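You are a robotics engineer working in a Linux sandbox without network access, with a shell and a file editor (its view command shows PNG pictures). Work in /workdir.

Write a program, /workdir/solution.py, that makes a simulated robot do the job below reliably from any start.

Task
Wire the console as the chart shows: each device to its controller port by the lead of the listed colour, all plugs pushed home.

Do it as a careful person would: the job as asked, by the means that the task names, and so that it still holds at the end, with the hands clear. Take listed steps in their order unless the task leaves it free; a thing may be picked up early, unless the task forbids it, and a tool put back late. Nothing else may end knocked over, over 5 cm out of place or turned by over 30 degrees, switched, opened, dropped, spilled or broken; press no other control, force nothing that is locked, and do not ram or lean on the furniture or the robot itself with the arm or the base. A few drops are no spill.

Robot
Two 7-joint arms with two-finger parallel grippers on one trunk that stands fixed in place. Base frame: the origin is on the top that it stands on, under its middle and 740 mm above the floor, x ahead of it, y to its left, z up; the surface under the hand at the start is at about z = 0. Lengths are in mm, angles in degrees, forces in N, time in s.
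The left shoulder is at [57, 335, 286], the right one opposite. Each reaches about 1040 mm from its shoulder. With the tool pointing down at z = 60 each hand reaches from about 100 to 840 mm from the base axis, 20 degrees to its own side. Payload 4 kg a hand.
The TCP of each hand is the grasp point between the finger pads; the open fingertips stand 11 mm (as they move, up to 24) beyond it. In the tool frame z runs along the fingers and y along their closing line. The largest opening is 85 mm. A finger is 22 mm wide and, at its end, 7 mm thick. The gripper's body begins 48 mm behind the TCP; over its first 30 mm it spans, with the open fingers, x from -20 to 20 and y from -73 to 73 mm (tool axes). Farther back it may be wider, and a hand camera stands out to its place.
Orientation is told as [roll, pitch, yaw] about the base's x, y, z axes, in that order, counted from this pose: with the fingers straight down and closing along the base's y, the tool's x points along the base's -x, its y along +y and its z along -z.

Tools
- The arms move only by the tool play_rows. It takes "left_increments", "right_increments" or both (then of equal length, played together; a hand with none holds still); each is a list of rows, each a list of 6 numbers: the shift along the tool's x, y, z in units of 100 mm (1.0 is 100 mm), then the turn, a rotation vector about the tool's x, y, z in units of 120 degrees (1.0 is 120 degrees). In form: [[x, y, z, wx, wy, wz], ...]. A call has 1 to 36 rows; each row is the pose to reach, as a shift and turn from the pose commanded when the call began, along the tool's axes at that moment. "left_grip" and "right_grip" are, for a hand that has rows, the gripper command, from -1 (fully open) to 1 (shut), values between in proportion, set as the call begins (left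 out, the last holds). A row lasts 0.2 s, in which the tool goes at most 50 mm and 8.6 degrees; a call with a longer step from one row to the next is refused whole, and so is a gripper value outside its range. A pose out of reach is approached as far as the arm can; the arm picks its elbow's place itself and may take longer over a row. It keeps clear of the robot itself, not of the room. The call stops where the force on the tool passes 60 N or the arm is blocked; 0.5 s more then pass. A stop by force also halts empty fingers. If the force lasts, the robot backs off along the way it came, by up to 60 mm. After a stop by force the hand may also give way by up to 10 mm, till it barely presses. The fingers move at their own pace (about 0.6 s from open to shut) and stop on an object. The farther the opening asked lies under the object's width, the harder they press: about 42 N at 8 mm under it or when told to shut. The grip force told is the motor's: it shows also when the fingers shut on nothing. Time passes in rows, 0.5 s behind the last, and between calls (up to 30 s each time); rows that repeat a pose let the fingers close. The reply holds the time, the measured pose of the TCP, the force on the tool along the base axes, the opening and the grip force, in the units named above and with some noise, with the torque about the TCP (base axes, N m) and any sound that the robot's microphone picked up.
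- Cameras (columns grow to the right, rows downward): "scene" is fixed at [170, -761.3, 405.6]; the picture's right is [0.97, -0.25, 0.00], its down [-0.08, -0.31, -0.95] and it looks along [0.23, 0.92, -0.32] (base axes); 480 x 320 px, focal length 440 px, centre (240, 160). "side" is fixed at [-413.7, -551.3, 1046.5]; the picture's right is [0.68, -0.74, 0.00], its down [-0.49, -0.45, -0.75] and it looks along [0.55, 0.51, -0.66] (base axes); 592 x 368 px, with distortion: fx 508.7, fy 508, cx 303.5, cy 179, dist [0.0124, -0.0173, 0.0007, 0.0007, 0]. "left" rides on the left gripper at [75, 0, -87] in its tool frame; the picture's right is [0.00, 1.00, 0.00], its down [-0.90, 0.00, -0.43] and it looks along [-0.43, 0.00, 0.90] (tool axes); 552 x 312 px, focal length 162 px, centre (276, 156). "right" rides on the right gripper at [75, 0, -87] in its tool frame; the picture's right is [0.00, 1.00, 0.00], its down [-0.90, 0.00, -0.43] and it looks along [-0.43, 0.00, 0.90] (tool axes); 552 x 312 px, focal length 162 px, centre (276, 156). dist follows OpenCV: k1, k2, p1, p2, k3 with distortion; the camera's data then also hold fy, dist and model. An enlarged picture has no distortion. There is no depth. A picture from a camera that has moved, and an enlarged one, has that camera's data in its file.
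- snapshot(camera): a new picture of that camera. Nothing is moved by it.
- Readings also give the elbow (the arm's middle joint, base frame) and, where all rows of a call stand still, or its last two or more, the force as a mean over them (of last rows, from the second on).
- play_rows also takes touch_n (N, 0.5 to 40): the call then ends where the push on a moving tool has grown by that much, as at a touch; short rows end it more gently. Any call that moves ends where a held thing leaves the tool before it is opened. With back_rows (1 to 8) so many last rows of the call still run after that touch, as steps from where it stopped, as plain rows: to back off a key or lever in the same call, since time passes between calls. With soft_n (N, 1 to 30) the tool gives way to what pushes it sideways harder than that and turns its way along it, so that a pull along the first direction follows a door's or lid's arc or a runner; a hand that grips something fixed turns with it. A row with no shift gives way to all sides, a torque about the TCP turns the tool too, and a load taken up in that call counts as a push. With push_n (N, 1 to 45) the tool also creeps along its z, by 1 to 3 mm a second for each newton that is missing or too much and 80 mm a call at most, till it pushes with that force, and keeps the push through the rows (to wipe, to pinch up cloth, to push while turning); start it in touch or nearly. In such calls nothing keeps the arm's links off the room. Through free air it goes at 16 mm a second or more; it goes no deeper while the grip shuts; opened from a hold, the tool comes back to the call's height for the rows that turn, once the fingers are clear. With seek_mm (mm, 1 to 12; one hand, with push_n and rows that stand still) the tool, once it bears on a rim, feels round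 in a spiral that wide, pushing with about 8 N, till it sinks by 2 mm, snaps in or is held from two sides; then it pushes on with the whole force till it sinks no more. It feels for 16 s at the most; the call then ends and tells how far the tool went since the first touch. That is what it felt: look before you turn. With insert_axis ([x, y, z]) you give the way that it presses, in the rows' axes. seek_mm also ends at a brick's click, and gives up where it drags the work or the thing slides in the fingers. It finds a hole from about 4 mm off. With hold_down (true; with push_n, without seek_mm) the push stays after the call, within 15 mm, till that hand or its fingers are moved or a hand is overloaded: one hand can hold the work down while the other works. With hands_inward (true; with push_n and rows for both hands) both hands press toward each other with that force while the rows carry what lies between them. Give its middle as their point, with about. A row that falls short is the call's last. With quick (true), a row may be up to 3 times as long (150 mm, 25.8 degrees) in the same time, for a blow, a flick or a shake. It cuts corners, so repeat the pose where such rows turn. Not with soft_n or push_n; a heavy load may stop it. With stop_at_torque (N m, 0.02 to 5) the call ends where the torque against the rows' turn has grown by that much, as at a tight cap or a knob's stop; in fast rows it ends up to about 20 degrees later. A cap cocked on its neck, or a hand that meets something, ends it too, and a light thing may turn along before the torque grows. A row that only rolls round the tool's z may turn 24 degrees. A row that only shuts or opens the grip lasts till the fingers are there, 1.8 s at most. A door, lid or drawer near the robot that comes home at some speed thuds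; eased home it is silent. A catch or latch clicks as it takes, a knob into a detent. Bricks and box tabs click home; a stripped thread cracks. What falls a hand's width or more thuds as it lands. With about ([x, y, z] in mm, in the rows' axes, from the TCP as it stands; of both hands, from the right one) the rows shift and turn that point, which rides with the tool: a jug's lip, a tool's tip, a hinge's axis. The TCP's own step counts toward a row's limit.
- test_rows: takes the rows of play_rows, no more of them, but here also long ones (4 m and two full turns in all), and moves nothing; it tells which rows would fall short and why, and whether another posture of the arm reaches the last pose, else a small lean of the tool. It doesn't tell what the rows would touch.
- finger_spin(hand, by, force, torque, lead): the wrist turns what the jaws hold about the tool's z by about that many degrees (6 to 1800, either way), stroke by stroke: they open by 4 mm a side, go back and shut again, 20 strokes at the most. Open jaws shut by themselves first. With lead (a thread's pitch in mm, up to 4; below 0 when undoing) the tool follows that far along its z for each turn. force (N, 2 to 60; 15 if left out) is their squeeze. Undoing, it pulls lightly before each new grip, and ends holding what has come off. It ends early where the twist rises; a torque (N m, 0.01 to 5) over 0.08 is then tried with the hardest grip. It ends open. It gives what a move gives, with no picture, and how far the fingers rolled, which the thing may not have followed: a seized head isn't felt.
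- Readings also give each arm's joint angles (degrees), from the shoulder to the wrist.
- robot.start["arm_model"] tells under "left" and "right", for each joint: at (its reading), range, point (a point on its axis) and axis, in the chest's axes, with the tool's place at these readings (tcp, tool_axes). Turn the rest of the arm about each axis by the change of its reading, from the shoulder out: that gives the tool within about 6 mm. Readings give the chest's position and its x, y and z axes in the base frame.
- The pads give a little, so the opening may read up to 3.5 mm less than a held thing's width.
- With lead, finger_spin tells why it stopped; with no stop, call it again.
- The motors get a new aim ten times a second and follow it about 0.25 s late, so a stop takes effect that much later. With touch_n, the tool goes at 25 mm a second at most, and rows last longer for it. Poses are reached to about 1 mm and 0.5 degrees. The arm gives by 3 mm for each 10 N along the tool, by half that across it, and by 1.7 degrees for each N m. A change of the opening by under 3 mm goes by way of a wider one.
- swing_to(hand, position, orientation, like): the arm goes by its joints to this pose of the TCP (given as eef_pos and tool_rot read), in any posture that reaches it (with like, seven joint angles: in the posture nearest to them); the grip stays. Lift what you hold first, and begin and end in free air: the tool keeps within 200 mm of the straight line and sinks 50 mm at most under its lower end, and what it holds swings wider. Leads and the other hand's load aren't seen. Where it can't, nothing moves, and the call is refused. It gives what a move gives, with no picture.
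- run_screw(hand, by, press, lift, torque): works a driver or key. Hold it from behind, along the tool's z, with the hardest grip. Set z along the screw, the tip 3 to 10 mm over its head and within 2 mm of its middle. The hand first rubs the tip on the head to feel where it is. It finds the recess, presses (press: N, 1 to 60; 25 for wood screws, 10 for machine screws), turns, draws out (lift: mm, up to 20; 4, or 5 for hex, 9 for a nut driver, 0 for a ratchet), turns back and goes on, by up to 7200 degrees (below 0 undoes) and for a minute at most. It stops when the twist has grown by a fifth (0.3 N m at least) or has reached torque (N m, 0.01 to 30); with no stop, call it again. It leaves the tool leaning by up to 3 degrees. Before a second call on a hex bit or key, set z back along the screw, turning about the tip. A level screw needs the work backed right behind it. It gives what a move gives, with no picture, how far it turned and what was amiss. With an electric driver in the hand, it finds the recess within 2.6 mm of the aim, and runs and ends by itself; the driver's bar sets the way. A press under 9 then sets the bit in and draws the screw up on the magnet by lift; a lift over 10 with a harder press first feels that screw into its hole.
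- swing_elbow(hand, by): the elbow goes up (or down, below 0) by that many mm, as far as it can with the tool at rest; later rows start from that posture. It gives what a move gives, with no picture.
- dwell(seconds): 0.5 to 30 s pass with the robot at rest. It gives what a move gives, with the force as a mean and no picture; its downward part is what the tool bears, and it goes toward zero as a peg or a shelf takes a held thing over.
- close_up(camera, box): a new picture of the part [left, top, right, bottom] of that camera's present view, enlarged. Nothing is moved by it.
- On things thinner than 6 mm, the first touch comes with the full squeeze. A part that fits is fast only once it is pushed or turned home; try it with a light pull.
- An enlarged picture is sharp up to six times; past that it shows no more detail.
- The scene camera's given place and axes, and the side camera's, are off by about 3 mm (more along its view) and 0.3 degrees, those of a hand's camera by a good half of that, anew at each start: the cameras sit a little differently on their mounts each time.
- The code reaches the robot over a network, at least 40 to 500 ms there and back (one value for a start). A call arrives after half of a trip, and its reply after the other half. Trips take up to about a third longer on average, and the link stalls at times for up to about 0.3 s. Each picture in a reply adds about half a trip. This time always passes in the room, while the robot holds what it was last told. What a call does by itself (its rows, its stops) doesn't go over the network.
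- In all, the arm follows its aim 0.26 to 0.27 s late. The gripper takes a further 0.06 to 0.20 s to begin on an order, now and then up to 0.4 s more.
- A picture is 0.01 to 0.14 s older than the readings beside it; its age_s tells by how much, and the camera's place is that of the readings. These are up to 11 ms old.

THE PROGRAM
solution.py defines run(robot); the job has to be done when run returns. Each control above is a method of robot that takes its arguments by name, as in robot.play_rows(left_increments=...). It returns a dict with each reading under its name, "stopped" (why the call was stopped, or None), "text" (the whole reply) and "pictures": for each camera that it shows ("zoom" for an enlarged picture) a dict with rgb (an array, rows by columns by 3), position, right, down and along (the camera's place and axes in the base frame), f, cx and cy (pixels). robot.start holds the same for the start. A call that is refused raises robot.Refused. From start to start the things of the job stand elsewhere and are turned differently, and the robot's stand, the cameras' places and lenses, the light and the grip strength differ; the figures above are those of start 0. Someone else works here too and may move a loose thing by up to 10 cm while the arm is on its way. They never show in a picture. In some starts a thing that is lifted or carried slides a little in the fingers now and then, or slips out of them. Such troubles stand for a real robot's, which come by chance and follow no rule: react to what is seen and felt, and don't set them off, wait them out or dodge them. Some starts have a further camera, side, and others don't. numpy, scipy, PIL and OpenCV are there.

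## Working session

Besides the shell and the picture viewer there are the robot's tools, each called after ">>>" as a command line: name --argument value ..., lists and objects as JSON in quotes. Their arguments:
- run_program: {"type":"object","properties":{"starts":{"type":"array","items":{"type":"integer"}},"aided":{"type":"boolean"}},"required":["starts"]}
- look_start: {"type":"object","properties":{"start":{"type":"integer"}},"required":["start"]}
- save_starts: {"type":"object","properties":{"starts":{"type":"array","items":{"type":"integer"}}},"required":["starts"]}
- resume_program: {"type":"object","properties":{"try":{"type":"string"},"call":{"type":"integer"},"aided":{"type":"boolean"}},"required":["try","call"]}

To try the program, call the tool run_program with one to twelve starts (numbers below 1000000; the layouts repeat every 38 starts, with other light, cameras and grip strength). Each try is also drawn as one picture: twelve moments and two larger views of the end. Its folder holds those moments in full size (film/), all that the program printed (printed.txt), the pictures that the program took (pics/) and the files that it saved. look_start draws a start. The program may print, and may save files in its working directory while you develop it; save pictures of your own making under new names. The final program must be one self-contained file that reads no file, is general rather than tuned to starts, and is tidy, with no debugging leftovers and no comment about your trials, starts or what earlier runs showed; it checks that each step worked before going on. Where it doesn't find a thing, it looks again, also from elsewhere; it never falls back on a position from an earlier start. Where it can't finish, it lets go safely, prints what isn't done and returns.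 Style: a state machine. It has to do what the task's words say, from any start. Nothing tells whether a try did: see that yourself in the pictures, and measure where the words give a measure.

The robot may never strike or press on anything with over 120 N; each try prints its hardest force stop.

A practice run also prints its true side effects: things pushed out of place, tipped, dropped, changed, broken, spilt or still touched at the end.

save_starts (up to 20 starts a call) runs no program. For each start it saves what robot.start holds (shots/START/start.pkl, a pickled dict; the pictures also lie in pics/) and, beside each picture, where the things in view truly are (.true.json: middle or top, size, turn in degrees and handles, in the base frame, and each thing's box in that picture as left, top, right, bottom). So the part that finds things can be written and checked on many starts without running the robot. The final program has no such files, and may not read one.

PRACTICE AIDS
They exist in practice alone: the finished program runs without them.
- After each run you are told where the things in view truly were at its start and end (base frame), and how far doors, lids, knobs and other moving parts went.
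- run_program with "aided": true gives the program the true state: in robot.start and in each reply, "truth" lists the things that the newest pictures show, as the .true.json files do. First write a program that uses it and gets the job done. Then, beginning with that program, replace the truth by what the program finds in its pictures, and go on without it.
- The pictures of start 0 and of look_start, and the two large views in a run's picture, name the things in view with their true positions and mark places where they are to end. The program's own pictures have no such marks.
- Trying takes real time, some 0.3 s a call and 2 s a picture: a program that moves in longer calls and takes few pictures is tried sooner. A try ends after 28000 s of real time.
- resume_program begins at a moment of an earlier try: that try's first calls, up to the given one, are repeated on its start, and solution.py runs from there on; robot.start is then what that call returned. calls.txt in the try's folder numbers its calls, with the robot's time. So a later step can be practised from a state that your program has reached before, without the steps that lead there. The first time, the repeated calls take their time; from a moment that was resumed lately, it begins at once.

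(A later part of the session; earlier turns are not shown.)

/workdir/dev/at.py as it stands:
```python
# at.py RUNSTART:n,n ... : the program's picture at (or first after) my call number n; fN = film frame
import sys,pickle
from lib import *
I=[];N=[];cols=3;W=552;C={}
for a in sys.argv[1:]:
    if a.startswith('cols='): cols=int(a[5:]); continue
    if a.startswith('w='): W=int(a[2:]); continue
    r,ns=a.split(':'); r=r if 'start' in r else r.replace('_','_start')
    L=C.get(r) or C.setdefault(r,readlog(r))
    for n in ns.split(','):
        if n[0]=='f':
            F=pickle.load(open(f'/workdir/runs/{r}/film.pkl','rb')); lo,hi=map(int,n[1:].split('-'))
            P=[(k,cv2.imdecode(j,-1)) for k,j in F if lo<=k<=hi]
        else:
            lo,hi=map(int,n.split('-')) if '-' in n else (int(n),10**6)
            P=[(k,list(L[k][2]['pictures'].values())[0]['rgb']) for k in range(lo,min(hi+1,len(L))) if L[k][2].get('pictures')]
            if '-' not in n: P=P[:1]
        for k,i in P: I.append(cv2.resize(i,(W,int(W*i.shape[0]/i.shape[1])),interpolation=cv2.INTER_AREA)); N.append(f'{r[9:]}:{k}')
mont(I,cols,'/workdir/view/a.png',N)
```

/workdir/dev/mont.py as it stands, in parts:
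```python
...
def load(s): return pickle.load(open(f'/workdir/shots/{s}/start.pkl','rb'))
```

View /workdir/view/a.png

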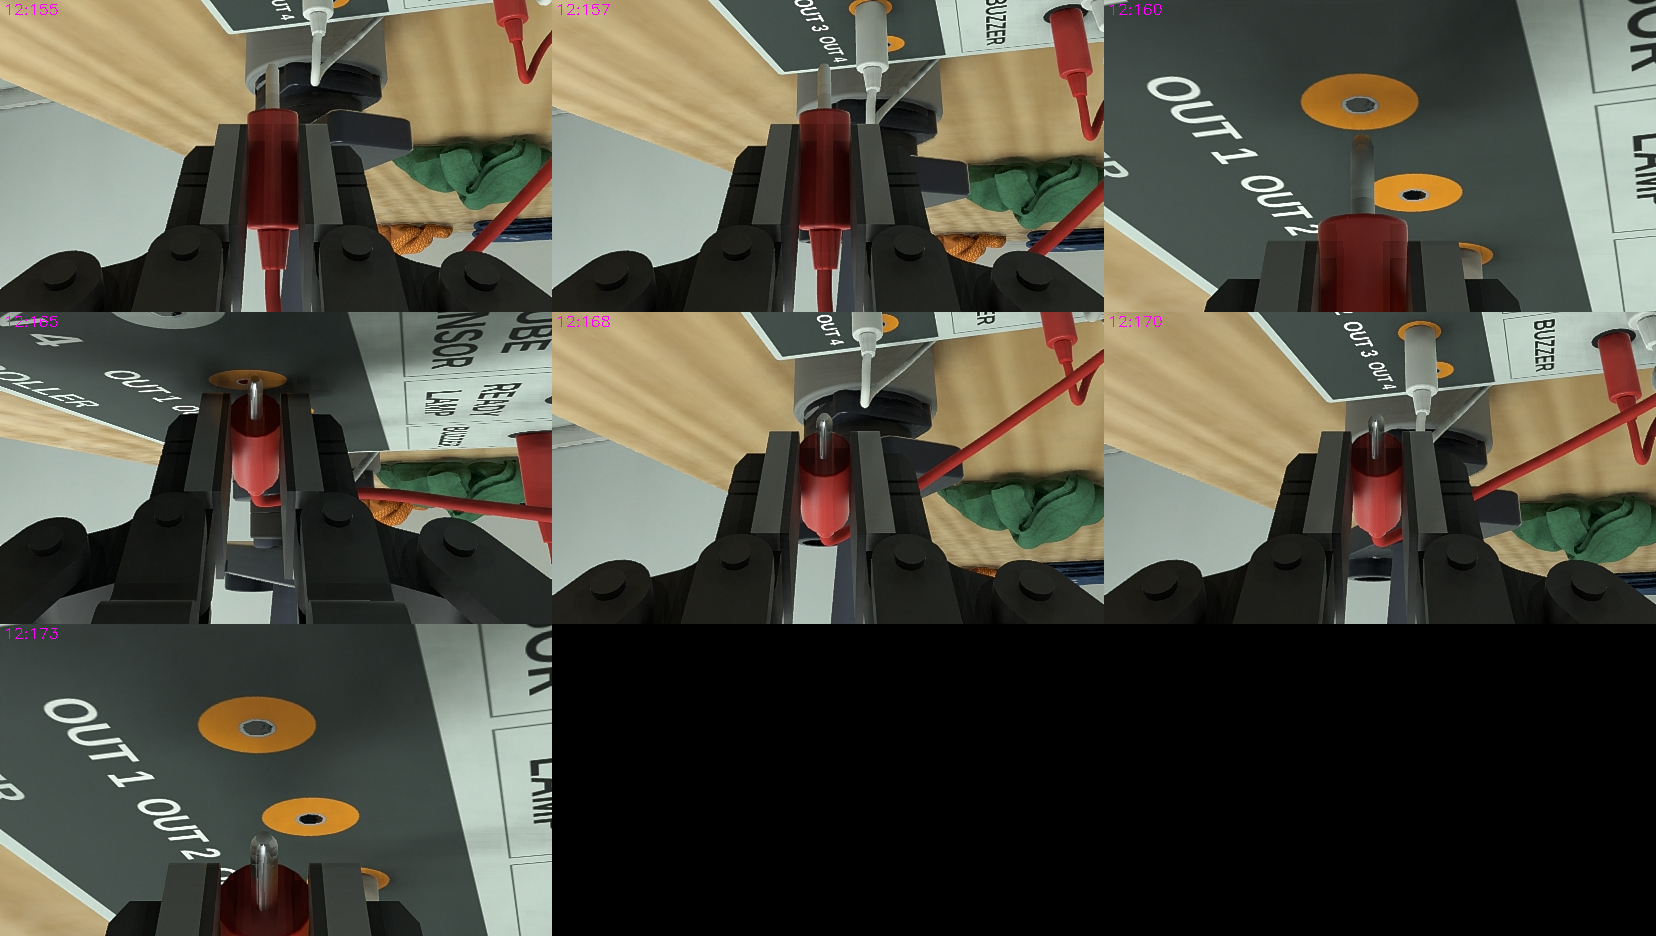

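```bash
cd /workdir/dev; awk '/^   \[3[4-9][0-9]\]|^   \[4[0-9][0-9]\]|^   \[5[0-2][0-9]\]/{p=1} /^   \[52[5-9]\]/{p=0} p' ../runs/013_start1/printed.txt | grep -v close_up | sed -E 's/ q \[[^]]*\]//; s/play_ l/p/; s/t=[0-9.]+ //' | cut -c1-150 | grep -v "F \[-\?0\.[0-9], -\?0\.[0-9], -\?0\.[0-9]\] w [0-9.]*$" | head -120
```

```text
   console 0.67 6 0.6
   [341] (2) swing l [306.3, 174.4, 282.8] F [-1.3, -0.1, -1.1] w 21.5
   found [(-227.0, 72.0, 6.0, 9), (-233.0, 106.0, 6.0, 10)]
Taking green at [-233.  106.] slant 35 cost 167 True 13.0
   near 1.0 [ 1.2 -0.2] 1.0
   [348] (1) p [420.3, 208.6, 24.0] F [-0.6, 1.7, 0.2] w 12.9
   landing IN 2 [-340.  -80.] -171
   [351] swing_to REFUSED it found no way there; nothing moved
   [352] swing_to REFUSED it found no way there; nothing moved
   [353] swing_to REFUSED it found no way there; nothing moved
   [354] swing_to REFUSED it found no way there; nothing moved
   [355] swing_to REFUSED it found no way there; nothing moved
   [356] swing_to REFUSED it found no way there; nothing moved
   [357] swing_to REFUSED it found no way there; nothing moved
   [358] swing_to REFUSED it found no way there; nothing moved
   [359] swing_to REFUSED it found no way there; nothing moved
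   [360] swing_to REFUSED it found no way there; nothing moved
   [361] swing_to REFUSED it found no way there; nothing moved
   [363] swing_to REFUSED it found no way there; nothing moved
   [364] swing_to REFUSED it found no way there; nothing moved
   [365] swing_to REFUSED it found no way there; nothing moved
   [366] swing_to REFUSED it found no way there; nothing moved
   [367] swing_to REFUSED it found no way there; nothing moved
   [368] swing_to REFUSED it found no way there; nothing moved
   [369] swing_to REFUSED it found no way there; nothing moved
   [370] swing_to REFUSED it found no way there; nothing moved
   [371] swing_to REFUSED it found no way there; nothing moved
   [372] swing_to REFUSED it found no way there; nothing moved
   [373] swing_to REFUSED it found no way there; nothing moved
   [374] swing_to REFUSED it found no way there; nothing moved
   side 75 cost 89
   rings 0
   console 0.67 6 0.5
   side 75 cost 77
   rings 0
   gauge 0.26 [ 6.9  1.  -2.1] 16
   ring {}
   [394] (3) p [287.0, 55.7, 91.9] F [0.0, 0.8, 1.5] w 12.9 stopped in row 4 (left hand): the force on the tool changed by as much as was asked; the c
   [396] (17) p [281.3, 58.1, 93.5] F [1.0, -0.6, 0.2] w 12.9
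   swept False
   [398] (4) p [280.6, 56.4, 86.7] F [-0.6, -1.1, -2.4] w 12.9 stopped in row 6 (left hand): the force on the tool changed by as much as was asked; th
   feel 3.3  
   [399] (9) p [281.6, 56.1, 75.2] F [-0.6, -0.2, 0.4] w 12.9 the left tool went since the first touch: [0.7, -0.4, -8.5] heard: snap stopped in row 2
   depth 12.7 [0.7 1.2] 6.1 True
The green plug is home in IN 2.
   found [(-60.0, -35.0, 52.0, 116)]
Taking green at [-60. -35.] slant 42 cost 1085 True 13.0
   near 0.01 [3.  3.5] 1.0
Setback in 'take': the green plug isn't where it was seen.
Unplugging the lead, as no loose green plug is found.
   side -75 cost 280
   [428] (8) p [246.0, 60.9, 78.7] F [-1.8, -0.4, 4.2] w 22.4
   [429] (4) p [245.8, 59.9, 78.6] F [-0.5, -2.3, 3.8] w 12.9
   [430] (6) p [247.5, 60.7, 95.0] F [0.5, -0.1, -0.5] w 12.9 heard: pop
   [431] (4) p [247.0, 60.4, 173.1] F [-0.4, -0.7, -0.1] w 12.9 heard: pop
   landing START BUTTON [-360.   -0.] -170
   [432] (28) swing l [202.1, 76.5, 522.8] F [0.2, 0.4, -0.8] w 12.9 heard: pop
   [435] (8) swing l [340.5, 69.2, 172.4] F [-1.7, -0.6, -0.4] w 12.9
   side -15 cost 102
   rings 1
   gauge 0.35 [-0.6 -0.4 -0.1] 1
   ring [-0.3  0.6]
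   [444] (5) p [339.1, 66.7, 88.2] F [0.0, -1.5, -0.5] w 12.9 stopped in row 6 (left hand): the force on the tool changed by as much as was asked; the
   feel 2.8 [-7.   0.1] 
   [446] (57) p [340.4, 72.2, 90.5] F [-1.0, 1.8, 8.7] w 12.9 the left tool went since the first touch: [0.1, 0.1, -1.7]
   depth 0.3 [-5.  -0.2] 0.8 False
   gauge 0.29 [-2.3  0.5  0.8] -3
   [453] (7) p [339.4, 65.1, 125.4] F [-1.3, -0.7, -0.1] w 12.9
   [454] (5) p [340.7, 66.8, 95.6] F [0.0, 0.4, 1.0] w 12.9
   ring [-0.5  0.6]
   [457] (5) p [337.4, 62.5, 92.1] F [-0.5, -0.2, 1.2] w 12.9 stopped in row 4 (left hand): the force on the tool changed by as much as was asked; the
   swept False
   [461] (5) p [339.8, 69.4, 91.5] F [0.2, -0.2, 0.0] w 12.9 stopped in row 5 (left hand): the force on the tool changed by as much as was asked; the 
   feel 0.2 [-0.4 -0.6] 
   [463] (16) p [339.8, 65.8, 77.3] F [-0.7, 0.3, 1.5] w 12.9 the left tool went since the first touch: [-0.4, -4.2, -14.4] heard: snap stopped in row
   depth 13.3 [ 3.8 -1.4] 2.7 True
The green plug is home in START BUTTON.
   found [(-288.0, 0.0, 6.0, -161)]
   [469] (5) swing l [328.7, 214.2, 106.6] F [0.2, 1.4, -0.2] w 22.4
Taking green at [-288.    0.] slant 70 cost 111 False 13.0
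   near 0.79 [0.5 0.8] 1.0
   laying 1 [-400.   80.] 174 185
   [476] (3) p [405.1, 352.0, 45.8] F [-1.4, -0.3, -0.4] w 12.8
   found [(-373.0, 83.0, 6.0, 176)]
Taking green at [-373.   83.] slant 35 cost 532 True 13.0
   near 1.0 [0.4 0.5] 1.0
   [485] (2) p [406.0, 312.5, 24.2] F [0.6, 0.3, -1.1] w 25.6
   [487] (2) p [404.9, 313.3, 99.0] F [0.0, -0.1, -1.0] w 12.9
   [488] (14) swing l [330.7, 129.5, 351.1] F [-1.0, -0.3, 0.7] w 12.9
   side -75 cost 188
   rings 0
   console 0.58 7 0.4
   side -75 cost 180
   rings 0
   gauge 0.38 [-0.2  1.1 -1.4] 2
   ring {}
   [506] (3) p [239.3, 59.8, 87.7] F [-1.1, -0.1, 1.3] w 12.9 stopped in row 5 (left hand): the force on the tool changed by as much as was asked; the
   swept False
   [510] (4) p [245.5, 58.3, 83.9] F [0.1, -1.6, -1.2] w 12.9 stopped in row 7 (left hand): the force on the tool changed by as much as was asked; the
   feel 4.1  
   [511] (12) p [243.7, 56.6, 72.7] F [0.1, 0.1, 2.9] w 12.9 the left tool went since the first touch: [-1.5, -1.7, -7.6] heard: snap stopped in row 2
   depth 12.0 [ 2.2 -2.9] 8.5 True
The green plug is home in IN 2.
   [512] (3) p [243.7, 56.6, 71.8] F [-0.4, -1.2, 1.1] w 21.6
   [513] (3) p [221.9, 51.7, 93.3] F [-0.1, 0.1, -0.5] w 21.6 left hand out of reach, approached as far as the arm can: row 4 (row 4: the arm would me
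   [515] (3) swing l [164.8, -65.5, 332.7] F [-0.2, -1.2, -0.8] w 21.6
   console 0.66 6 0.3
   heights [np.float64(1.0), np.float64(-1.0), np.float64(0.0), np.float64(-1.0), np.float64(1.0), np.float64(-1.0), None, None, np.float64(-2.0), np.
Setback in 'inspect': a plug has come out of its socket.
```

```bash
cd /workdir/dev; python at.py 013_1:f340-530 cols=5 w=380; python -c "
import pickle
F=pickle.load(open('/workdir/runs/013_start1/film.pkl','rb')); print([k for k,j in F if 340<k<530])"
```

```text
[350, 362, 375, 376, 377, 378, 379, 380, 382, 385, 432, 433, 434, 435, 475, 488, 489, 490, 491, 492, 494, 497]
```

View /workdir/view/a.png

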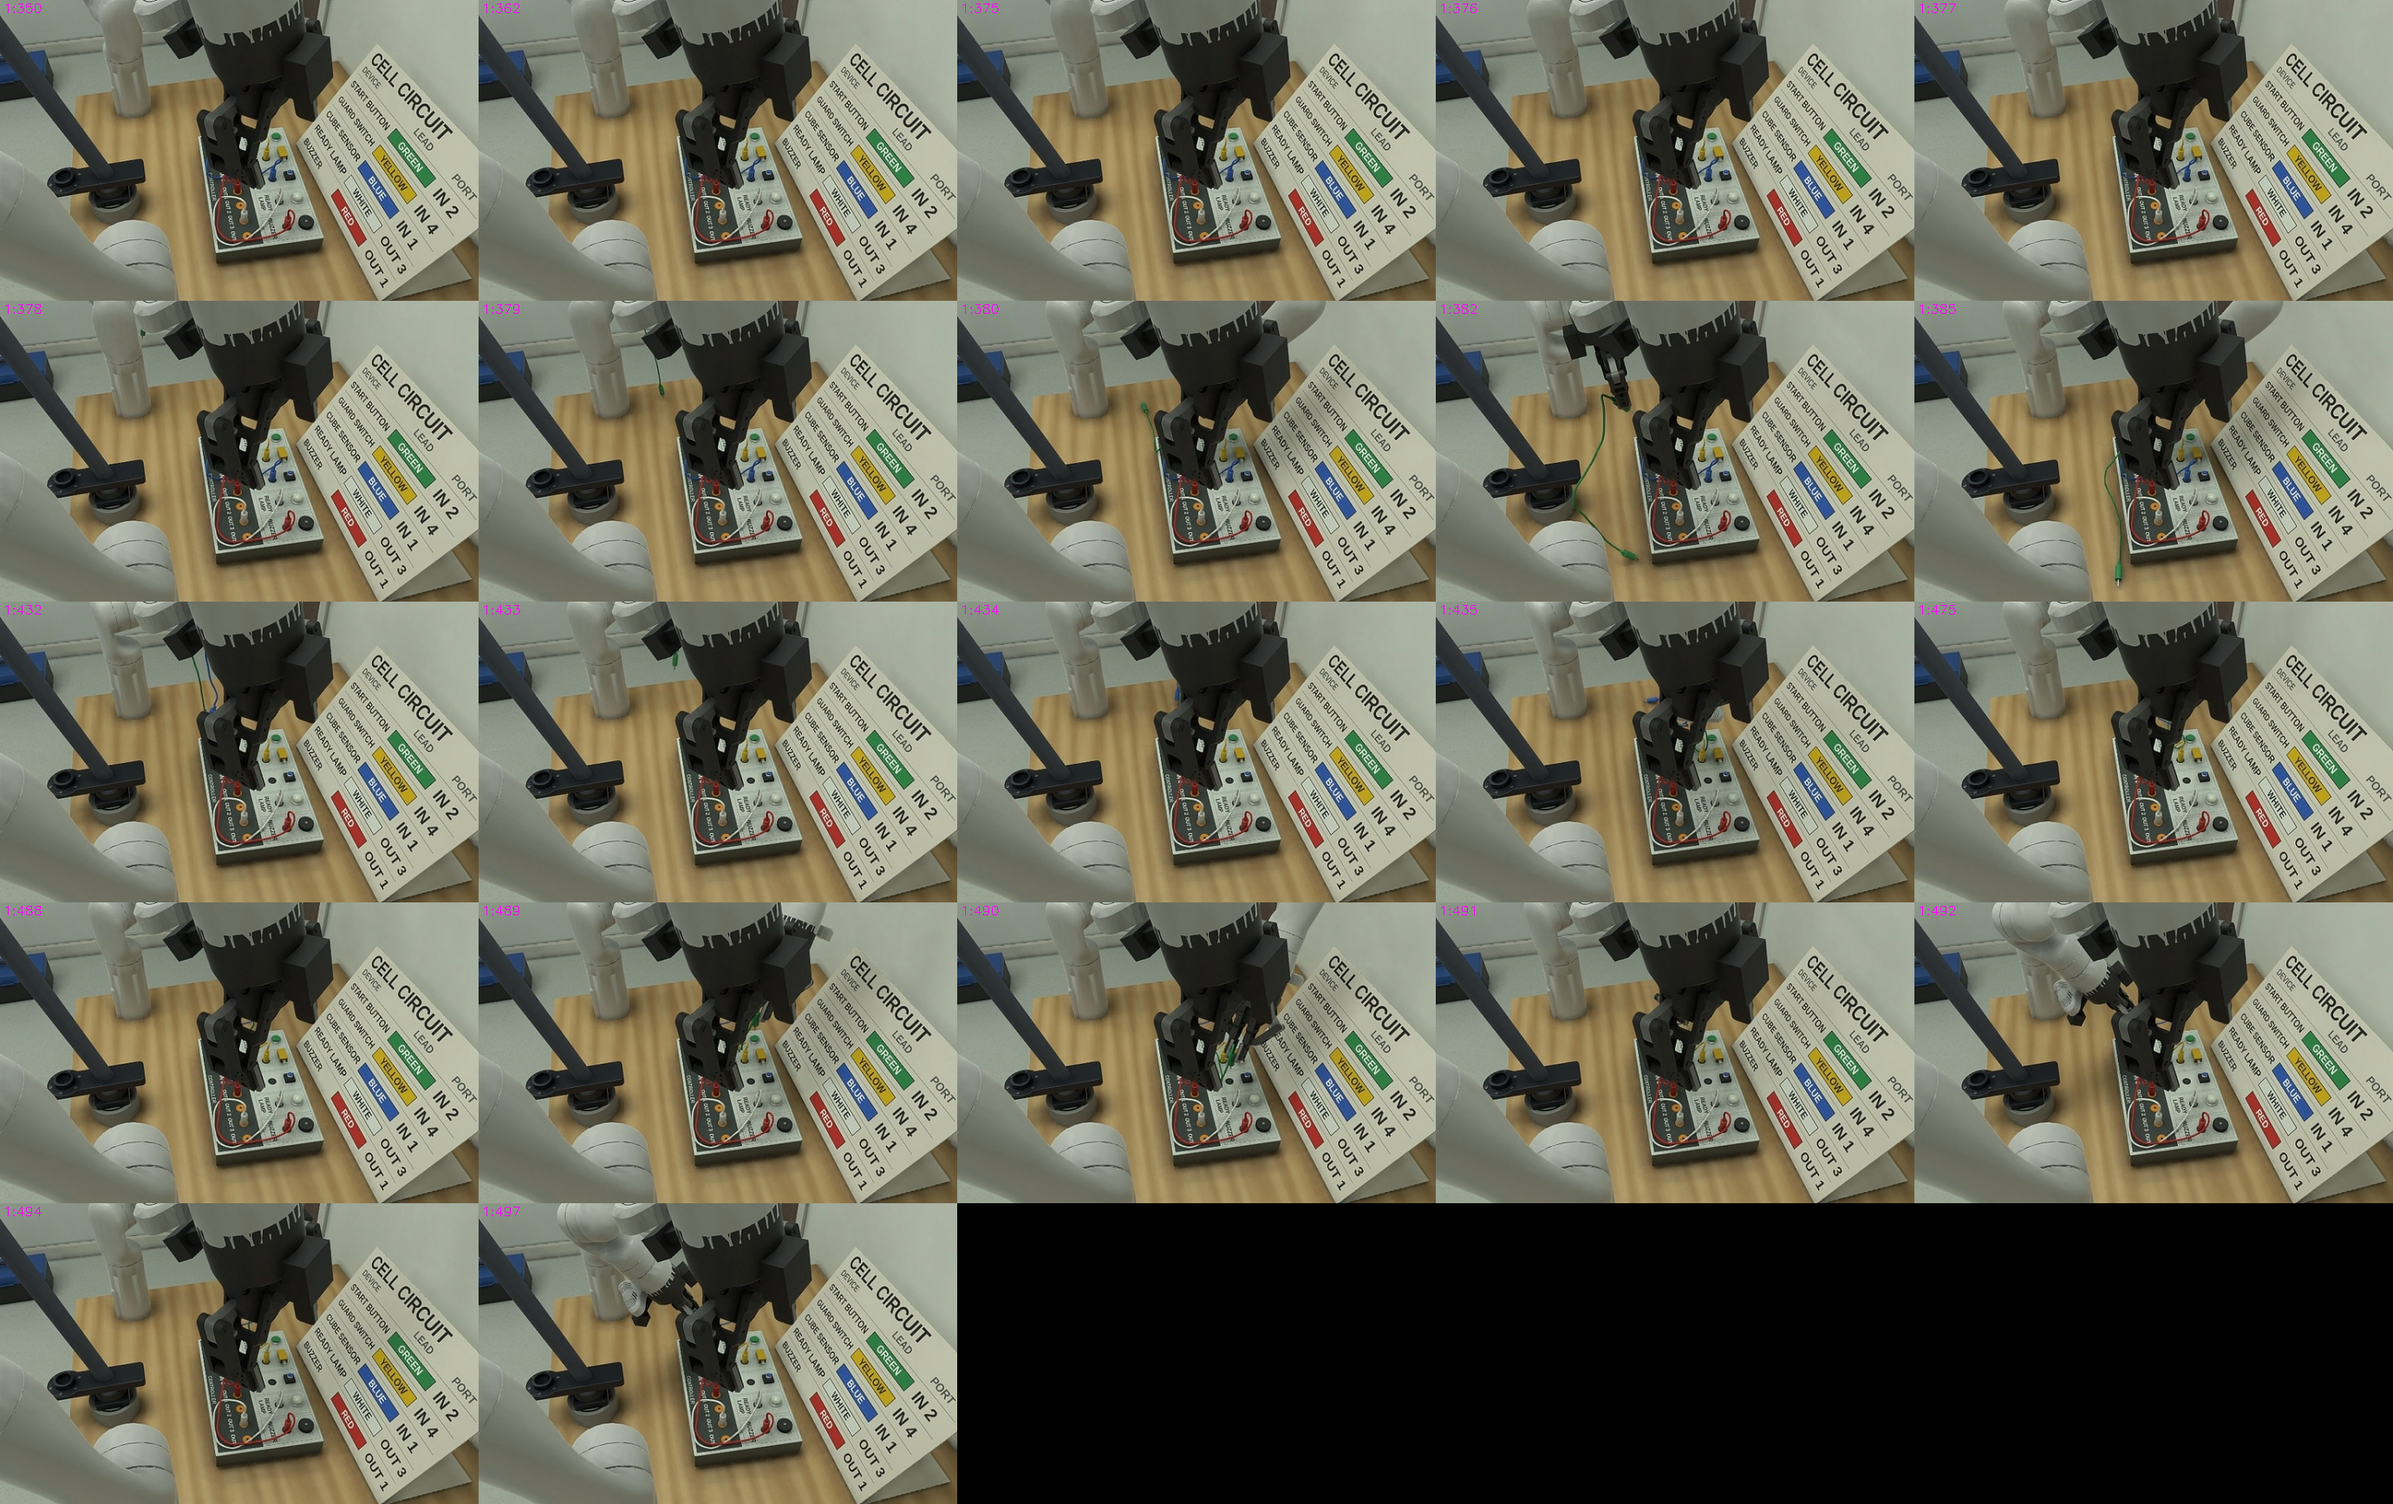

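```bash
cd /workdir/dev; ls ../runs/013_start1 ../runs/013_start1/film; grep heights ../runs/013_start*/printed.txt | sed 's/np.float64//g'; grep -h "^   console" ../runs/01[0-3]_*/printed.txt | awk '$3>12 || $4>3' | head; cat src/d_console.py src/c_view.py
```

```text
../runs/013_start1:
calls.txt
film
film.pkl
film.png
log.pkl
pics
printed.txt
solution.py

../runs/013_start1/film:
00_0s.png
01_52s.png
02_93s.png
03_170s.png
04_239s.png
05_342s.png
06_477s.png
07_665s.png
08_874s.png
09_1080s.png
10_1261s.png
11_1441s.png
../runs/013_start1/printed.txt:   heights [(1.0), (-1.0), (0.0), (-1.0), (1.0), (-1.0), None, None, (-2.0), (2.0)]
../runs/013_start1/printed.txt:   heights [(1.0), (-1.0), (0.0), (-2.0), (0.0), (-1.0), (-1.0), (2.0), (-1.0), (-2.0)]
../runs/013_start11/printed.txt:   heights [(-1.0), (2.0), (0.0), (0.0), (-1.0), (0.0), (1.0), (-1.0), (-1.0), (0.0)]
../runs/013_start14/printed.txt:   heights [(-1.0), (3.0), (-2.0), (1.0), (-1.0), (0.0), (-1.0), (1.0), (-1.0), (0.0)]
../runs/013_start3/printed.txt:   heights [(1.0), (-1.0), (-2.0), (0.0), (-1.0), (1.0), (-2.0), (0.0), (-1.0), (0.0)]
../runs/013_start7/printed.txt:   heights [(2.0), (2.0), (-1.0), (-1.0), (-1.0), (0.0), (0.0), (-1.0), (-1.0), (0.0)]
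../runs/013_start9/printed.txt:   heights [(0.0), (0.0), (-2.0), (-1.0), (-2.0), (-1.0), (1.0), (-2.0), (-1.0), (0.0)]
   console 0.78 [ 0.5 -0.5  0. ]
   console 0.71 [ 0.1  0.1 -0. ]
   console 0.7 [ 0.2  0.8 -0. ]
   console 0.71 [ 0.4  0.5 -0. ]
   console 0.67 [ 0.5  0.7 -0. ]
   console 0.64 [-0.   1.1 -0. ]
   console 0.64 [-0.3  0.8  0.1]
   console 0.64 [ 0.2  0.6 -0.1]
   console 0.74 [-0.3  0.3 -0. ]
   console 0.69 [-0.1  0.2 -0. ]


# ---------------------------------------------------------------- the console

def peak_of(scores):
    """The highest score and its place (column, row), to a fraction of a cell."""
    row, column = np.unravel_index(scores.argmax(), scores.shape)
    place = np.array([column, row], float)
    if 0 < row < scores.shape[0] - 1 and 0 < column < scores.shape[1] - 1:
        for k, (a, b, c) in enumerate((scores[row, column - 1:column + 2], scores[row - 1:row + 2, column])):
            place[k] += 0.5 * (a - c) / min(a - 2 * b + c, -1e-9)
    return float(scores[row, column]), place


def sheet(xs, ys, z):
    """Points of a level plane, laid out like a picture's pixels."""
    x, y = np.meshgrid(xs, ys)
    return np.dstack([x, y, np.full(x.shape, z)])


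def find_console(view, around):
    """The console's rough place, by its dark and light halves and its outline; and how well that fits."""
    x, y, _ = np.moveaxis(sheet(np.arange(-180, 181, 5), np.arange(-125, 126, 5), DECK), -1, 0)
    outside = ((np.abs(x) > CONSOLE_HALF[0]) | (np.abs(y) > CONSOLE_HALF[1])).astype(np.float32)
    light = ((y > -13) | (y < -97) | (np.abs(x) > 153)).astype(np.float32)[4:-4, 4:-4]
    brightness = np.log(view.rgb.mean(2) + 10)
    warmth = ramp((view.rgb[..., 0] - view.rgb[..., 2]) / (view.rgb[..., 0] + view.rgb[..., 2] + 20), -0.15, 0.35)
    span = np.arange(-520, 521, 5)
    plane = sheet(span, span, DECK)
    best = (-1.0, None)
    for yaw in range(-180, 180, 4):
        place = Place(*around[:2], yaw)
        seen = view.sample(np.dstack([brightness, warmth]), place.to_base(plane))
        scores = (cv2.matchTemplate(seen[4:-4, 4:-4, 0].copy(), light, cv2.TM_CCOEFF_NORMED)
                  + cv2.matchTemplate(seen[..., 1].copy(), outside, cv2.TM_CCOEFF_NORMED)) / 2
        score, cell = peak_of(scores)
        if score > best[0]:
            best = score, Place(*place.to_base([*(span[0] + 5 * cell + [180, 125]), 0])[:2], yaw)
    return best[1], best[0]


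def find_rings(view, console, names, reach):
    """Where in the picture the sockets' rings are, each sought within reach of its expected place."""
    cell = 0.5
    radius = np.linalg.norm(sheet(*[np.arange(-13, 13.1, cell)] * 2, 0), axis=-1)
    disc = ramp(RING - radius, -0.4, 0.4).astype(np.float32)
    mask = ((radius > 4.5) & (radius < 13)).astype(np.float32)
    span = np.arange(-13 - reach, 13.1 + reach, cell)
    found = {}
    for name in names:
        socket = np.array([*SOCKETS[name], 0])
        pixels = view.project(console.to_base(sheet(span, span, DECK) + socket))
        if not view.sees(console.to_base(grid((-11, 11), (-11, 11), (DECK,)) + socket)).all():
            continue
        patch = lookup(view.rgb.max(2), pixels)
        scores = cv2.matchTemplate(patch, disc if name in PORTS else 1 - disc, cv2.TM_CCOEFF_NORMED, mask=mask)
        score, place = peak_of(np.nan_to_num(scores, posinf=0, neginf=0))
        offset = place * cell - reach
        if score > 0.8 and np.abs(offset).max() < reach - cell:
            found[name] = view.project(console.to_base(socket + [*offset, DECK]))
    return found


def ring_errors(view, console, rings):
    """How far, in mm across the line of sight, the rings are seen from where the console has them."""
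    points = console.to_base([[*SOCKETS[name], DECK] for name in rings])
    return (view.project(points) - list(rings.values())) * view.depth(points)[:, None] / view.f


def fit_console(views, console, calibrate=False, reach=14):
    """The console's place from its rings; to calibrate, the camera's place on its mount is fitted along with it."""
    def errors(x):
        if calibrate:
            for view in views:
                view.remount(x[3:])
        parts = [ring_errors(view, Place(*x[:3]), rings).ravel() for view, rings in zip(views, sightings) if rings]
        return np.concatenate(parts + [0.04 * x[3:6], 0.3 * x[6:]])

    x = np.r_[console.x, console.y, console.yaw, np.zeros(6 * calibrate)]
    for _ in range(2):
        sightings = [find_rings(view, Place(*x[:3]), SOCKETS, reach) for view in views]
        if sum(map(len, sightings)) < 3:
            raise Setback("the console's sockets aren't seen")
        x = least_squares(errors, x, loss="soft_l1", f_scale=0.3).x
        reach = 5
    if np.median(np.abs(errors(x))) > 1.0:
        raise Setback("the console's sockets don't fit its pattern")
    return Place(*x[:3]), x[3:]


def panel_colour(view, console):
    """The colour of the console's light half, which serves as white."""
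    points = console.to_base(grid((-105, -81, -43, -19, 19, 43, 81, 105), (33, 40, 47), (DECK,)))
    return np.median(view.sample(view.rgb, points), 0)


# ---------------------------------------------------------------- pictures

class View:
    """A picture of the hand camera with the camera's place, corrected for how it sits on its mount."""

    def __init__(self, picture, mount, white):
        self.rgb = np.asarray(picture["rgb"])[..., :3].astype(np.float32)
        self.white = white
        self.f, self.centre = picture["f"], np.array([picture["cx"], picture["cy"]])
        given = np.column_stack([picture[name] for name in ("right", "down", "along")])
        self.given = np.array(picture["position"], float), Rotation.from_matrix(given).as_matrix()
        self.remount(mount)

    def remount(self, mount):
        position, axes = self.given
        self.position = position + axes @ mount[:3]
        self.axes = axes @ Rotation.from_rotvec(mount[3:6], degrees=True).as_matrix()

    @cached_property
    def colours(self):
        """For each colour of lead, and for the table's wood, how far each pixel is of it (0 to 1)."""
        balanced = cv2.GaussianBlur(self.rgb, (0, 0), 0.7) / self.white
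        level = balanced.max(2)
        r, g, b = np.moveaxis(balanced / (level[..., None] + 0.01), -1, 0)
        lit = ramp(level, 0.08, 0.16)
        maps = {"red": ramp(r - np.maximum(g, b), 0.34, 0.52) * lit,
                "yellow": ramp(np.minimum(r, g) - b, 0.27, 0.42) * ramp(g / (r + 0.01), 0.6, 0.7) * lit,
                "green": ramp(g - np.maximum(r, b), 0.07, 0.22) * lit,
                "blue": ramp(b - np.maximum(r, g), 0.1, 0.3) * lit,
                "white": ramp(np.minimum(r, b), 0.7, 0.88) * ramp(level, 0.45, 0.7)}
        maps["wood"] = ramp(r - b, 0.15, 0.25) * ramp(level, 0.2, 0.3) * (1 - np.max(list(maps.values()), 0))
        return {name: image.astype(np.float32) for name, image in maps.items()}

    @cached_property
    def tones(self):
        """The picture on a scale on which an edge counts the same in light and shade."""
        return np.log(cv2.GaussianBlur(self.rgb, (0, 0), 0.8) + 12)

    def depth(self, points):
        return (points - self.position) @ self.axes[:, 2]

    def project(self, points):
        local = (np.asarray(points, float) - self.position) @ self.axes
        return self.centre + self.f * local[..., :2] / np.maximum(local[..., 2:], 1.0)

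    def rays(self, pixels):
        flat = (pixels - self.centre) / self.f
        return np.concatenate([flat, np.ones_like(flat[..., :1])], -1) @ self.axes.T

    def at_height(self, pixels, z):
        """Where the rays through the pixels meet a level plane."""
        rays = self.rays(pixels)
        return self.position + rays * ((z - self.position[2]) / np.minimum(rays[..., 2], -1e-3))[..., None]

    def holds(self, pixels, rim=0):
        size = np.array(self.rgb.shape[1::-1])
        return ((pixels >= rim) & (pixels <= size - 1 - rim)).all(-1)

    def sees(self, points):
        return self.holds(self.project(points)) & in_clear_view((points - self.position) @ self.axes)

    def sample(self, image, points):
        return lookup(image, self.project(points))


def lookup(image, pixels):
    """The image's values between its pixels."""
    flat = np.clip(pixels, -1e4, 1e4).reshape(-1, 2).astype(np.float32)
    padded = np.pad(flat, ((0, -len(flat) % 1024), (0, 0))).reshape(-1, 1024, 2)
    values = cv2.remap(image, padded, None, cv2.INTER_LINEAR, borderMode=cv2.BORDER_REPLICATE)
    return values.reshape(-1, *image.shape[2:])[:len(flat)].reshape(*pixels.shape[:-1], *image.shape[2:])


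class Eye:
    """The camera on a hand."""

    def __init__(self, robot, hand):
        self.robot, self.hand = robot, hand
        self.lens = robot.start["pictures"][hand.side]
        self.mount = np.zeros(6)
        self.white = np.full(3, 200.0)

    def shoot(self, points):
        """A picture from where the hand is, enlarged as far as it still takes in the points."""
        position, axes = self.hand.pose
        local = (np.asarray(points, float) - position - axes @ CAMERA_AT) @ axes @ CAMERA_AXES
        size = np.array(self.lens["rgb"].shape[1::-1], float)
        pixels = [self.lens["cx"], self.lens["cy"]] + self.lens["f"] * local[:, :2] / np.maximum(local[:, 2:], 1.0)
        low, high = np.clip(pixels.min(0) - 3, 0, size), np.clip(pixels.max(0) + 3, 0, size)
        share = max(((high - low) / size).max(), 1 / 6)
        if share > 0.9:
            picture = self.robot.snapshot(camera=self.hand.side)["pictures"][self.hand.side]
        else:
            half = share * size / 2
            middle = np.clip((low + high) / 2, half, size - half)
            box = np.clip([middle - half, middle + half], 0, size).ravel().tolist()
            picture = self.robot.close_up(camera=self.hand.side, box=box)["pictures"]["zoom"]
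        return View(picture, self.mount, self.white)

    def look(self, places, points, across=None):
        """A picture of the points from the first of the places that the camera can be brought to."""
        for place in places:
            try:
                self.hand.travel(self.hand.stances_to_look(place, points, across)[:6])
            except Setback:
                continue
            return self.shoot(points)
        raise Setback("the camera can't be brought to look there")
```

```bash
cd /workdir/dev; python at.py 013_1:500-524,622-630 cols=4 w=500
```

```text
(no output)
```

View /workdir/view/a.png

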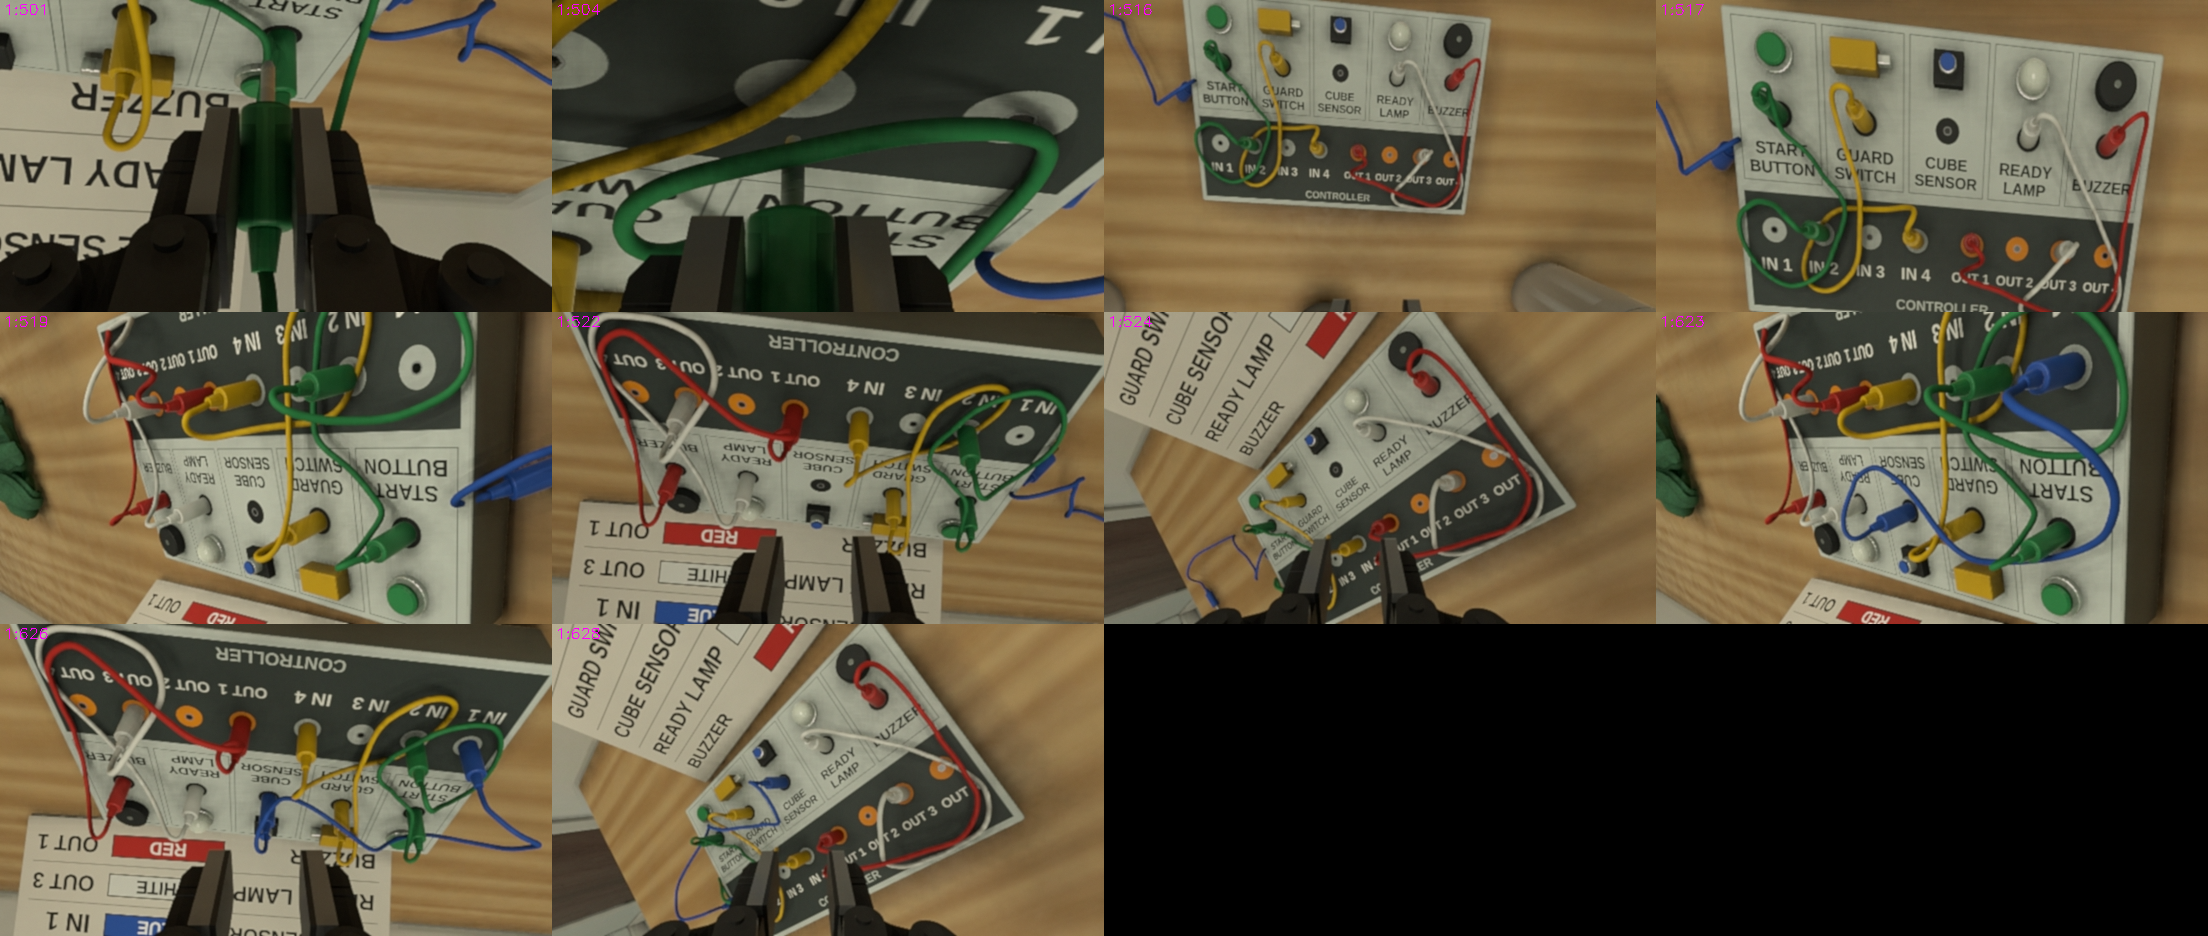

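```bash
cd /workdir/dev; cat replay.py; python at.py 013_22:20,78,359,363,365,422 cols=3 w=700; sed -n '/^   \[36[0-7]\]/p' ../runs/013_start22/printed.txt | cut -c1-220
```

```text
# replay(run, n): runs that try's own solution.py against its log up to call n; returns (module, job)
import pickle,glob,types,sys,io,contextlib
import numpy as np, cv2
class Stop(BaseException): pass
def replay(run,n,quiet=True):
    d=glob.glob(f'/workdir/runs/{run}')[0]
    L=pickle.load(open(d+'/log.pkl','rb'))
    for _,kw,o,t in L:
        for p in o.get('pictures',{}).values(): p['rgb']=cv2.imdecode(p['rgb'],-1)
    M=types.ModuleType('old'); sys.modules['old']=M
    exec(open(d+'/solution.py').read().split('# ======== DEV')[0],M.__dict__)
    class R:
        class Refused(Exception): pass
        start=L[0][2]; i=0
        def __getattr__(s,name):
            def f(**kw):
                s.i+=1
                if s.i>n or s.i>=len(L): raise Stop()
                assert L[s.i][0]==name,(s.i,L[s.i][0],name)
                if 'refused' in L[s.i][2]: raise s.Refused(L[s.i][2]['refused'])
                return L[s.i][2]
            return f
    job=M.Job(R())
    try:
        with contextlib.redirect_stdout(io.StringIO() if quiet else sys.stdout): job.run()
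    except Stop: pass
    return M,job,L
   [360] close_up
   [361] t=852.6 (2) swing l [245.7, 271.5, 283.0] F [0.0, -0.4, 0.8] w 22.4 q [58, -12, 24, 121, 11, 76, -138]
   [362] close_up
   [363] t=864.1 (5) swing l [280.4, 331.3, 94.1] F [0.2, -0.5, -0.7] w 22.4 q [-10, 38, 16, 118, -24, 66, -1]
   [364] close_up
   [365] t=867.3 (2) play_ l [267.3, 317.2, 44.9] F [-0.4, 0.0, 0.1] w 26.5 q [-11, 45, 14, 122, -28, 57, 3]
   [366] t=869.0 (1) play_ l [267.7, 317.9, 37.9] F [0.6, 1.0, 1.3] w 26.5 q [-11, 46, 13, 122, -28, 56, 4] stopped in row 5 (left hand): the force on the tool changed by as much as was asked; the commanded pose now lies
   [367] t=869.8 (1) play_ l [267.6, 317.8, 38.1] F [0.4, 0.6, 0.1] w 26.5 q [-11, 46, 13, 122, -28, 56, 4]
```

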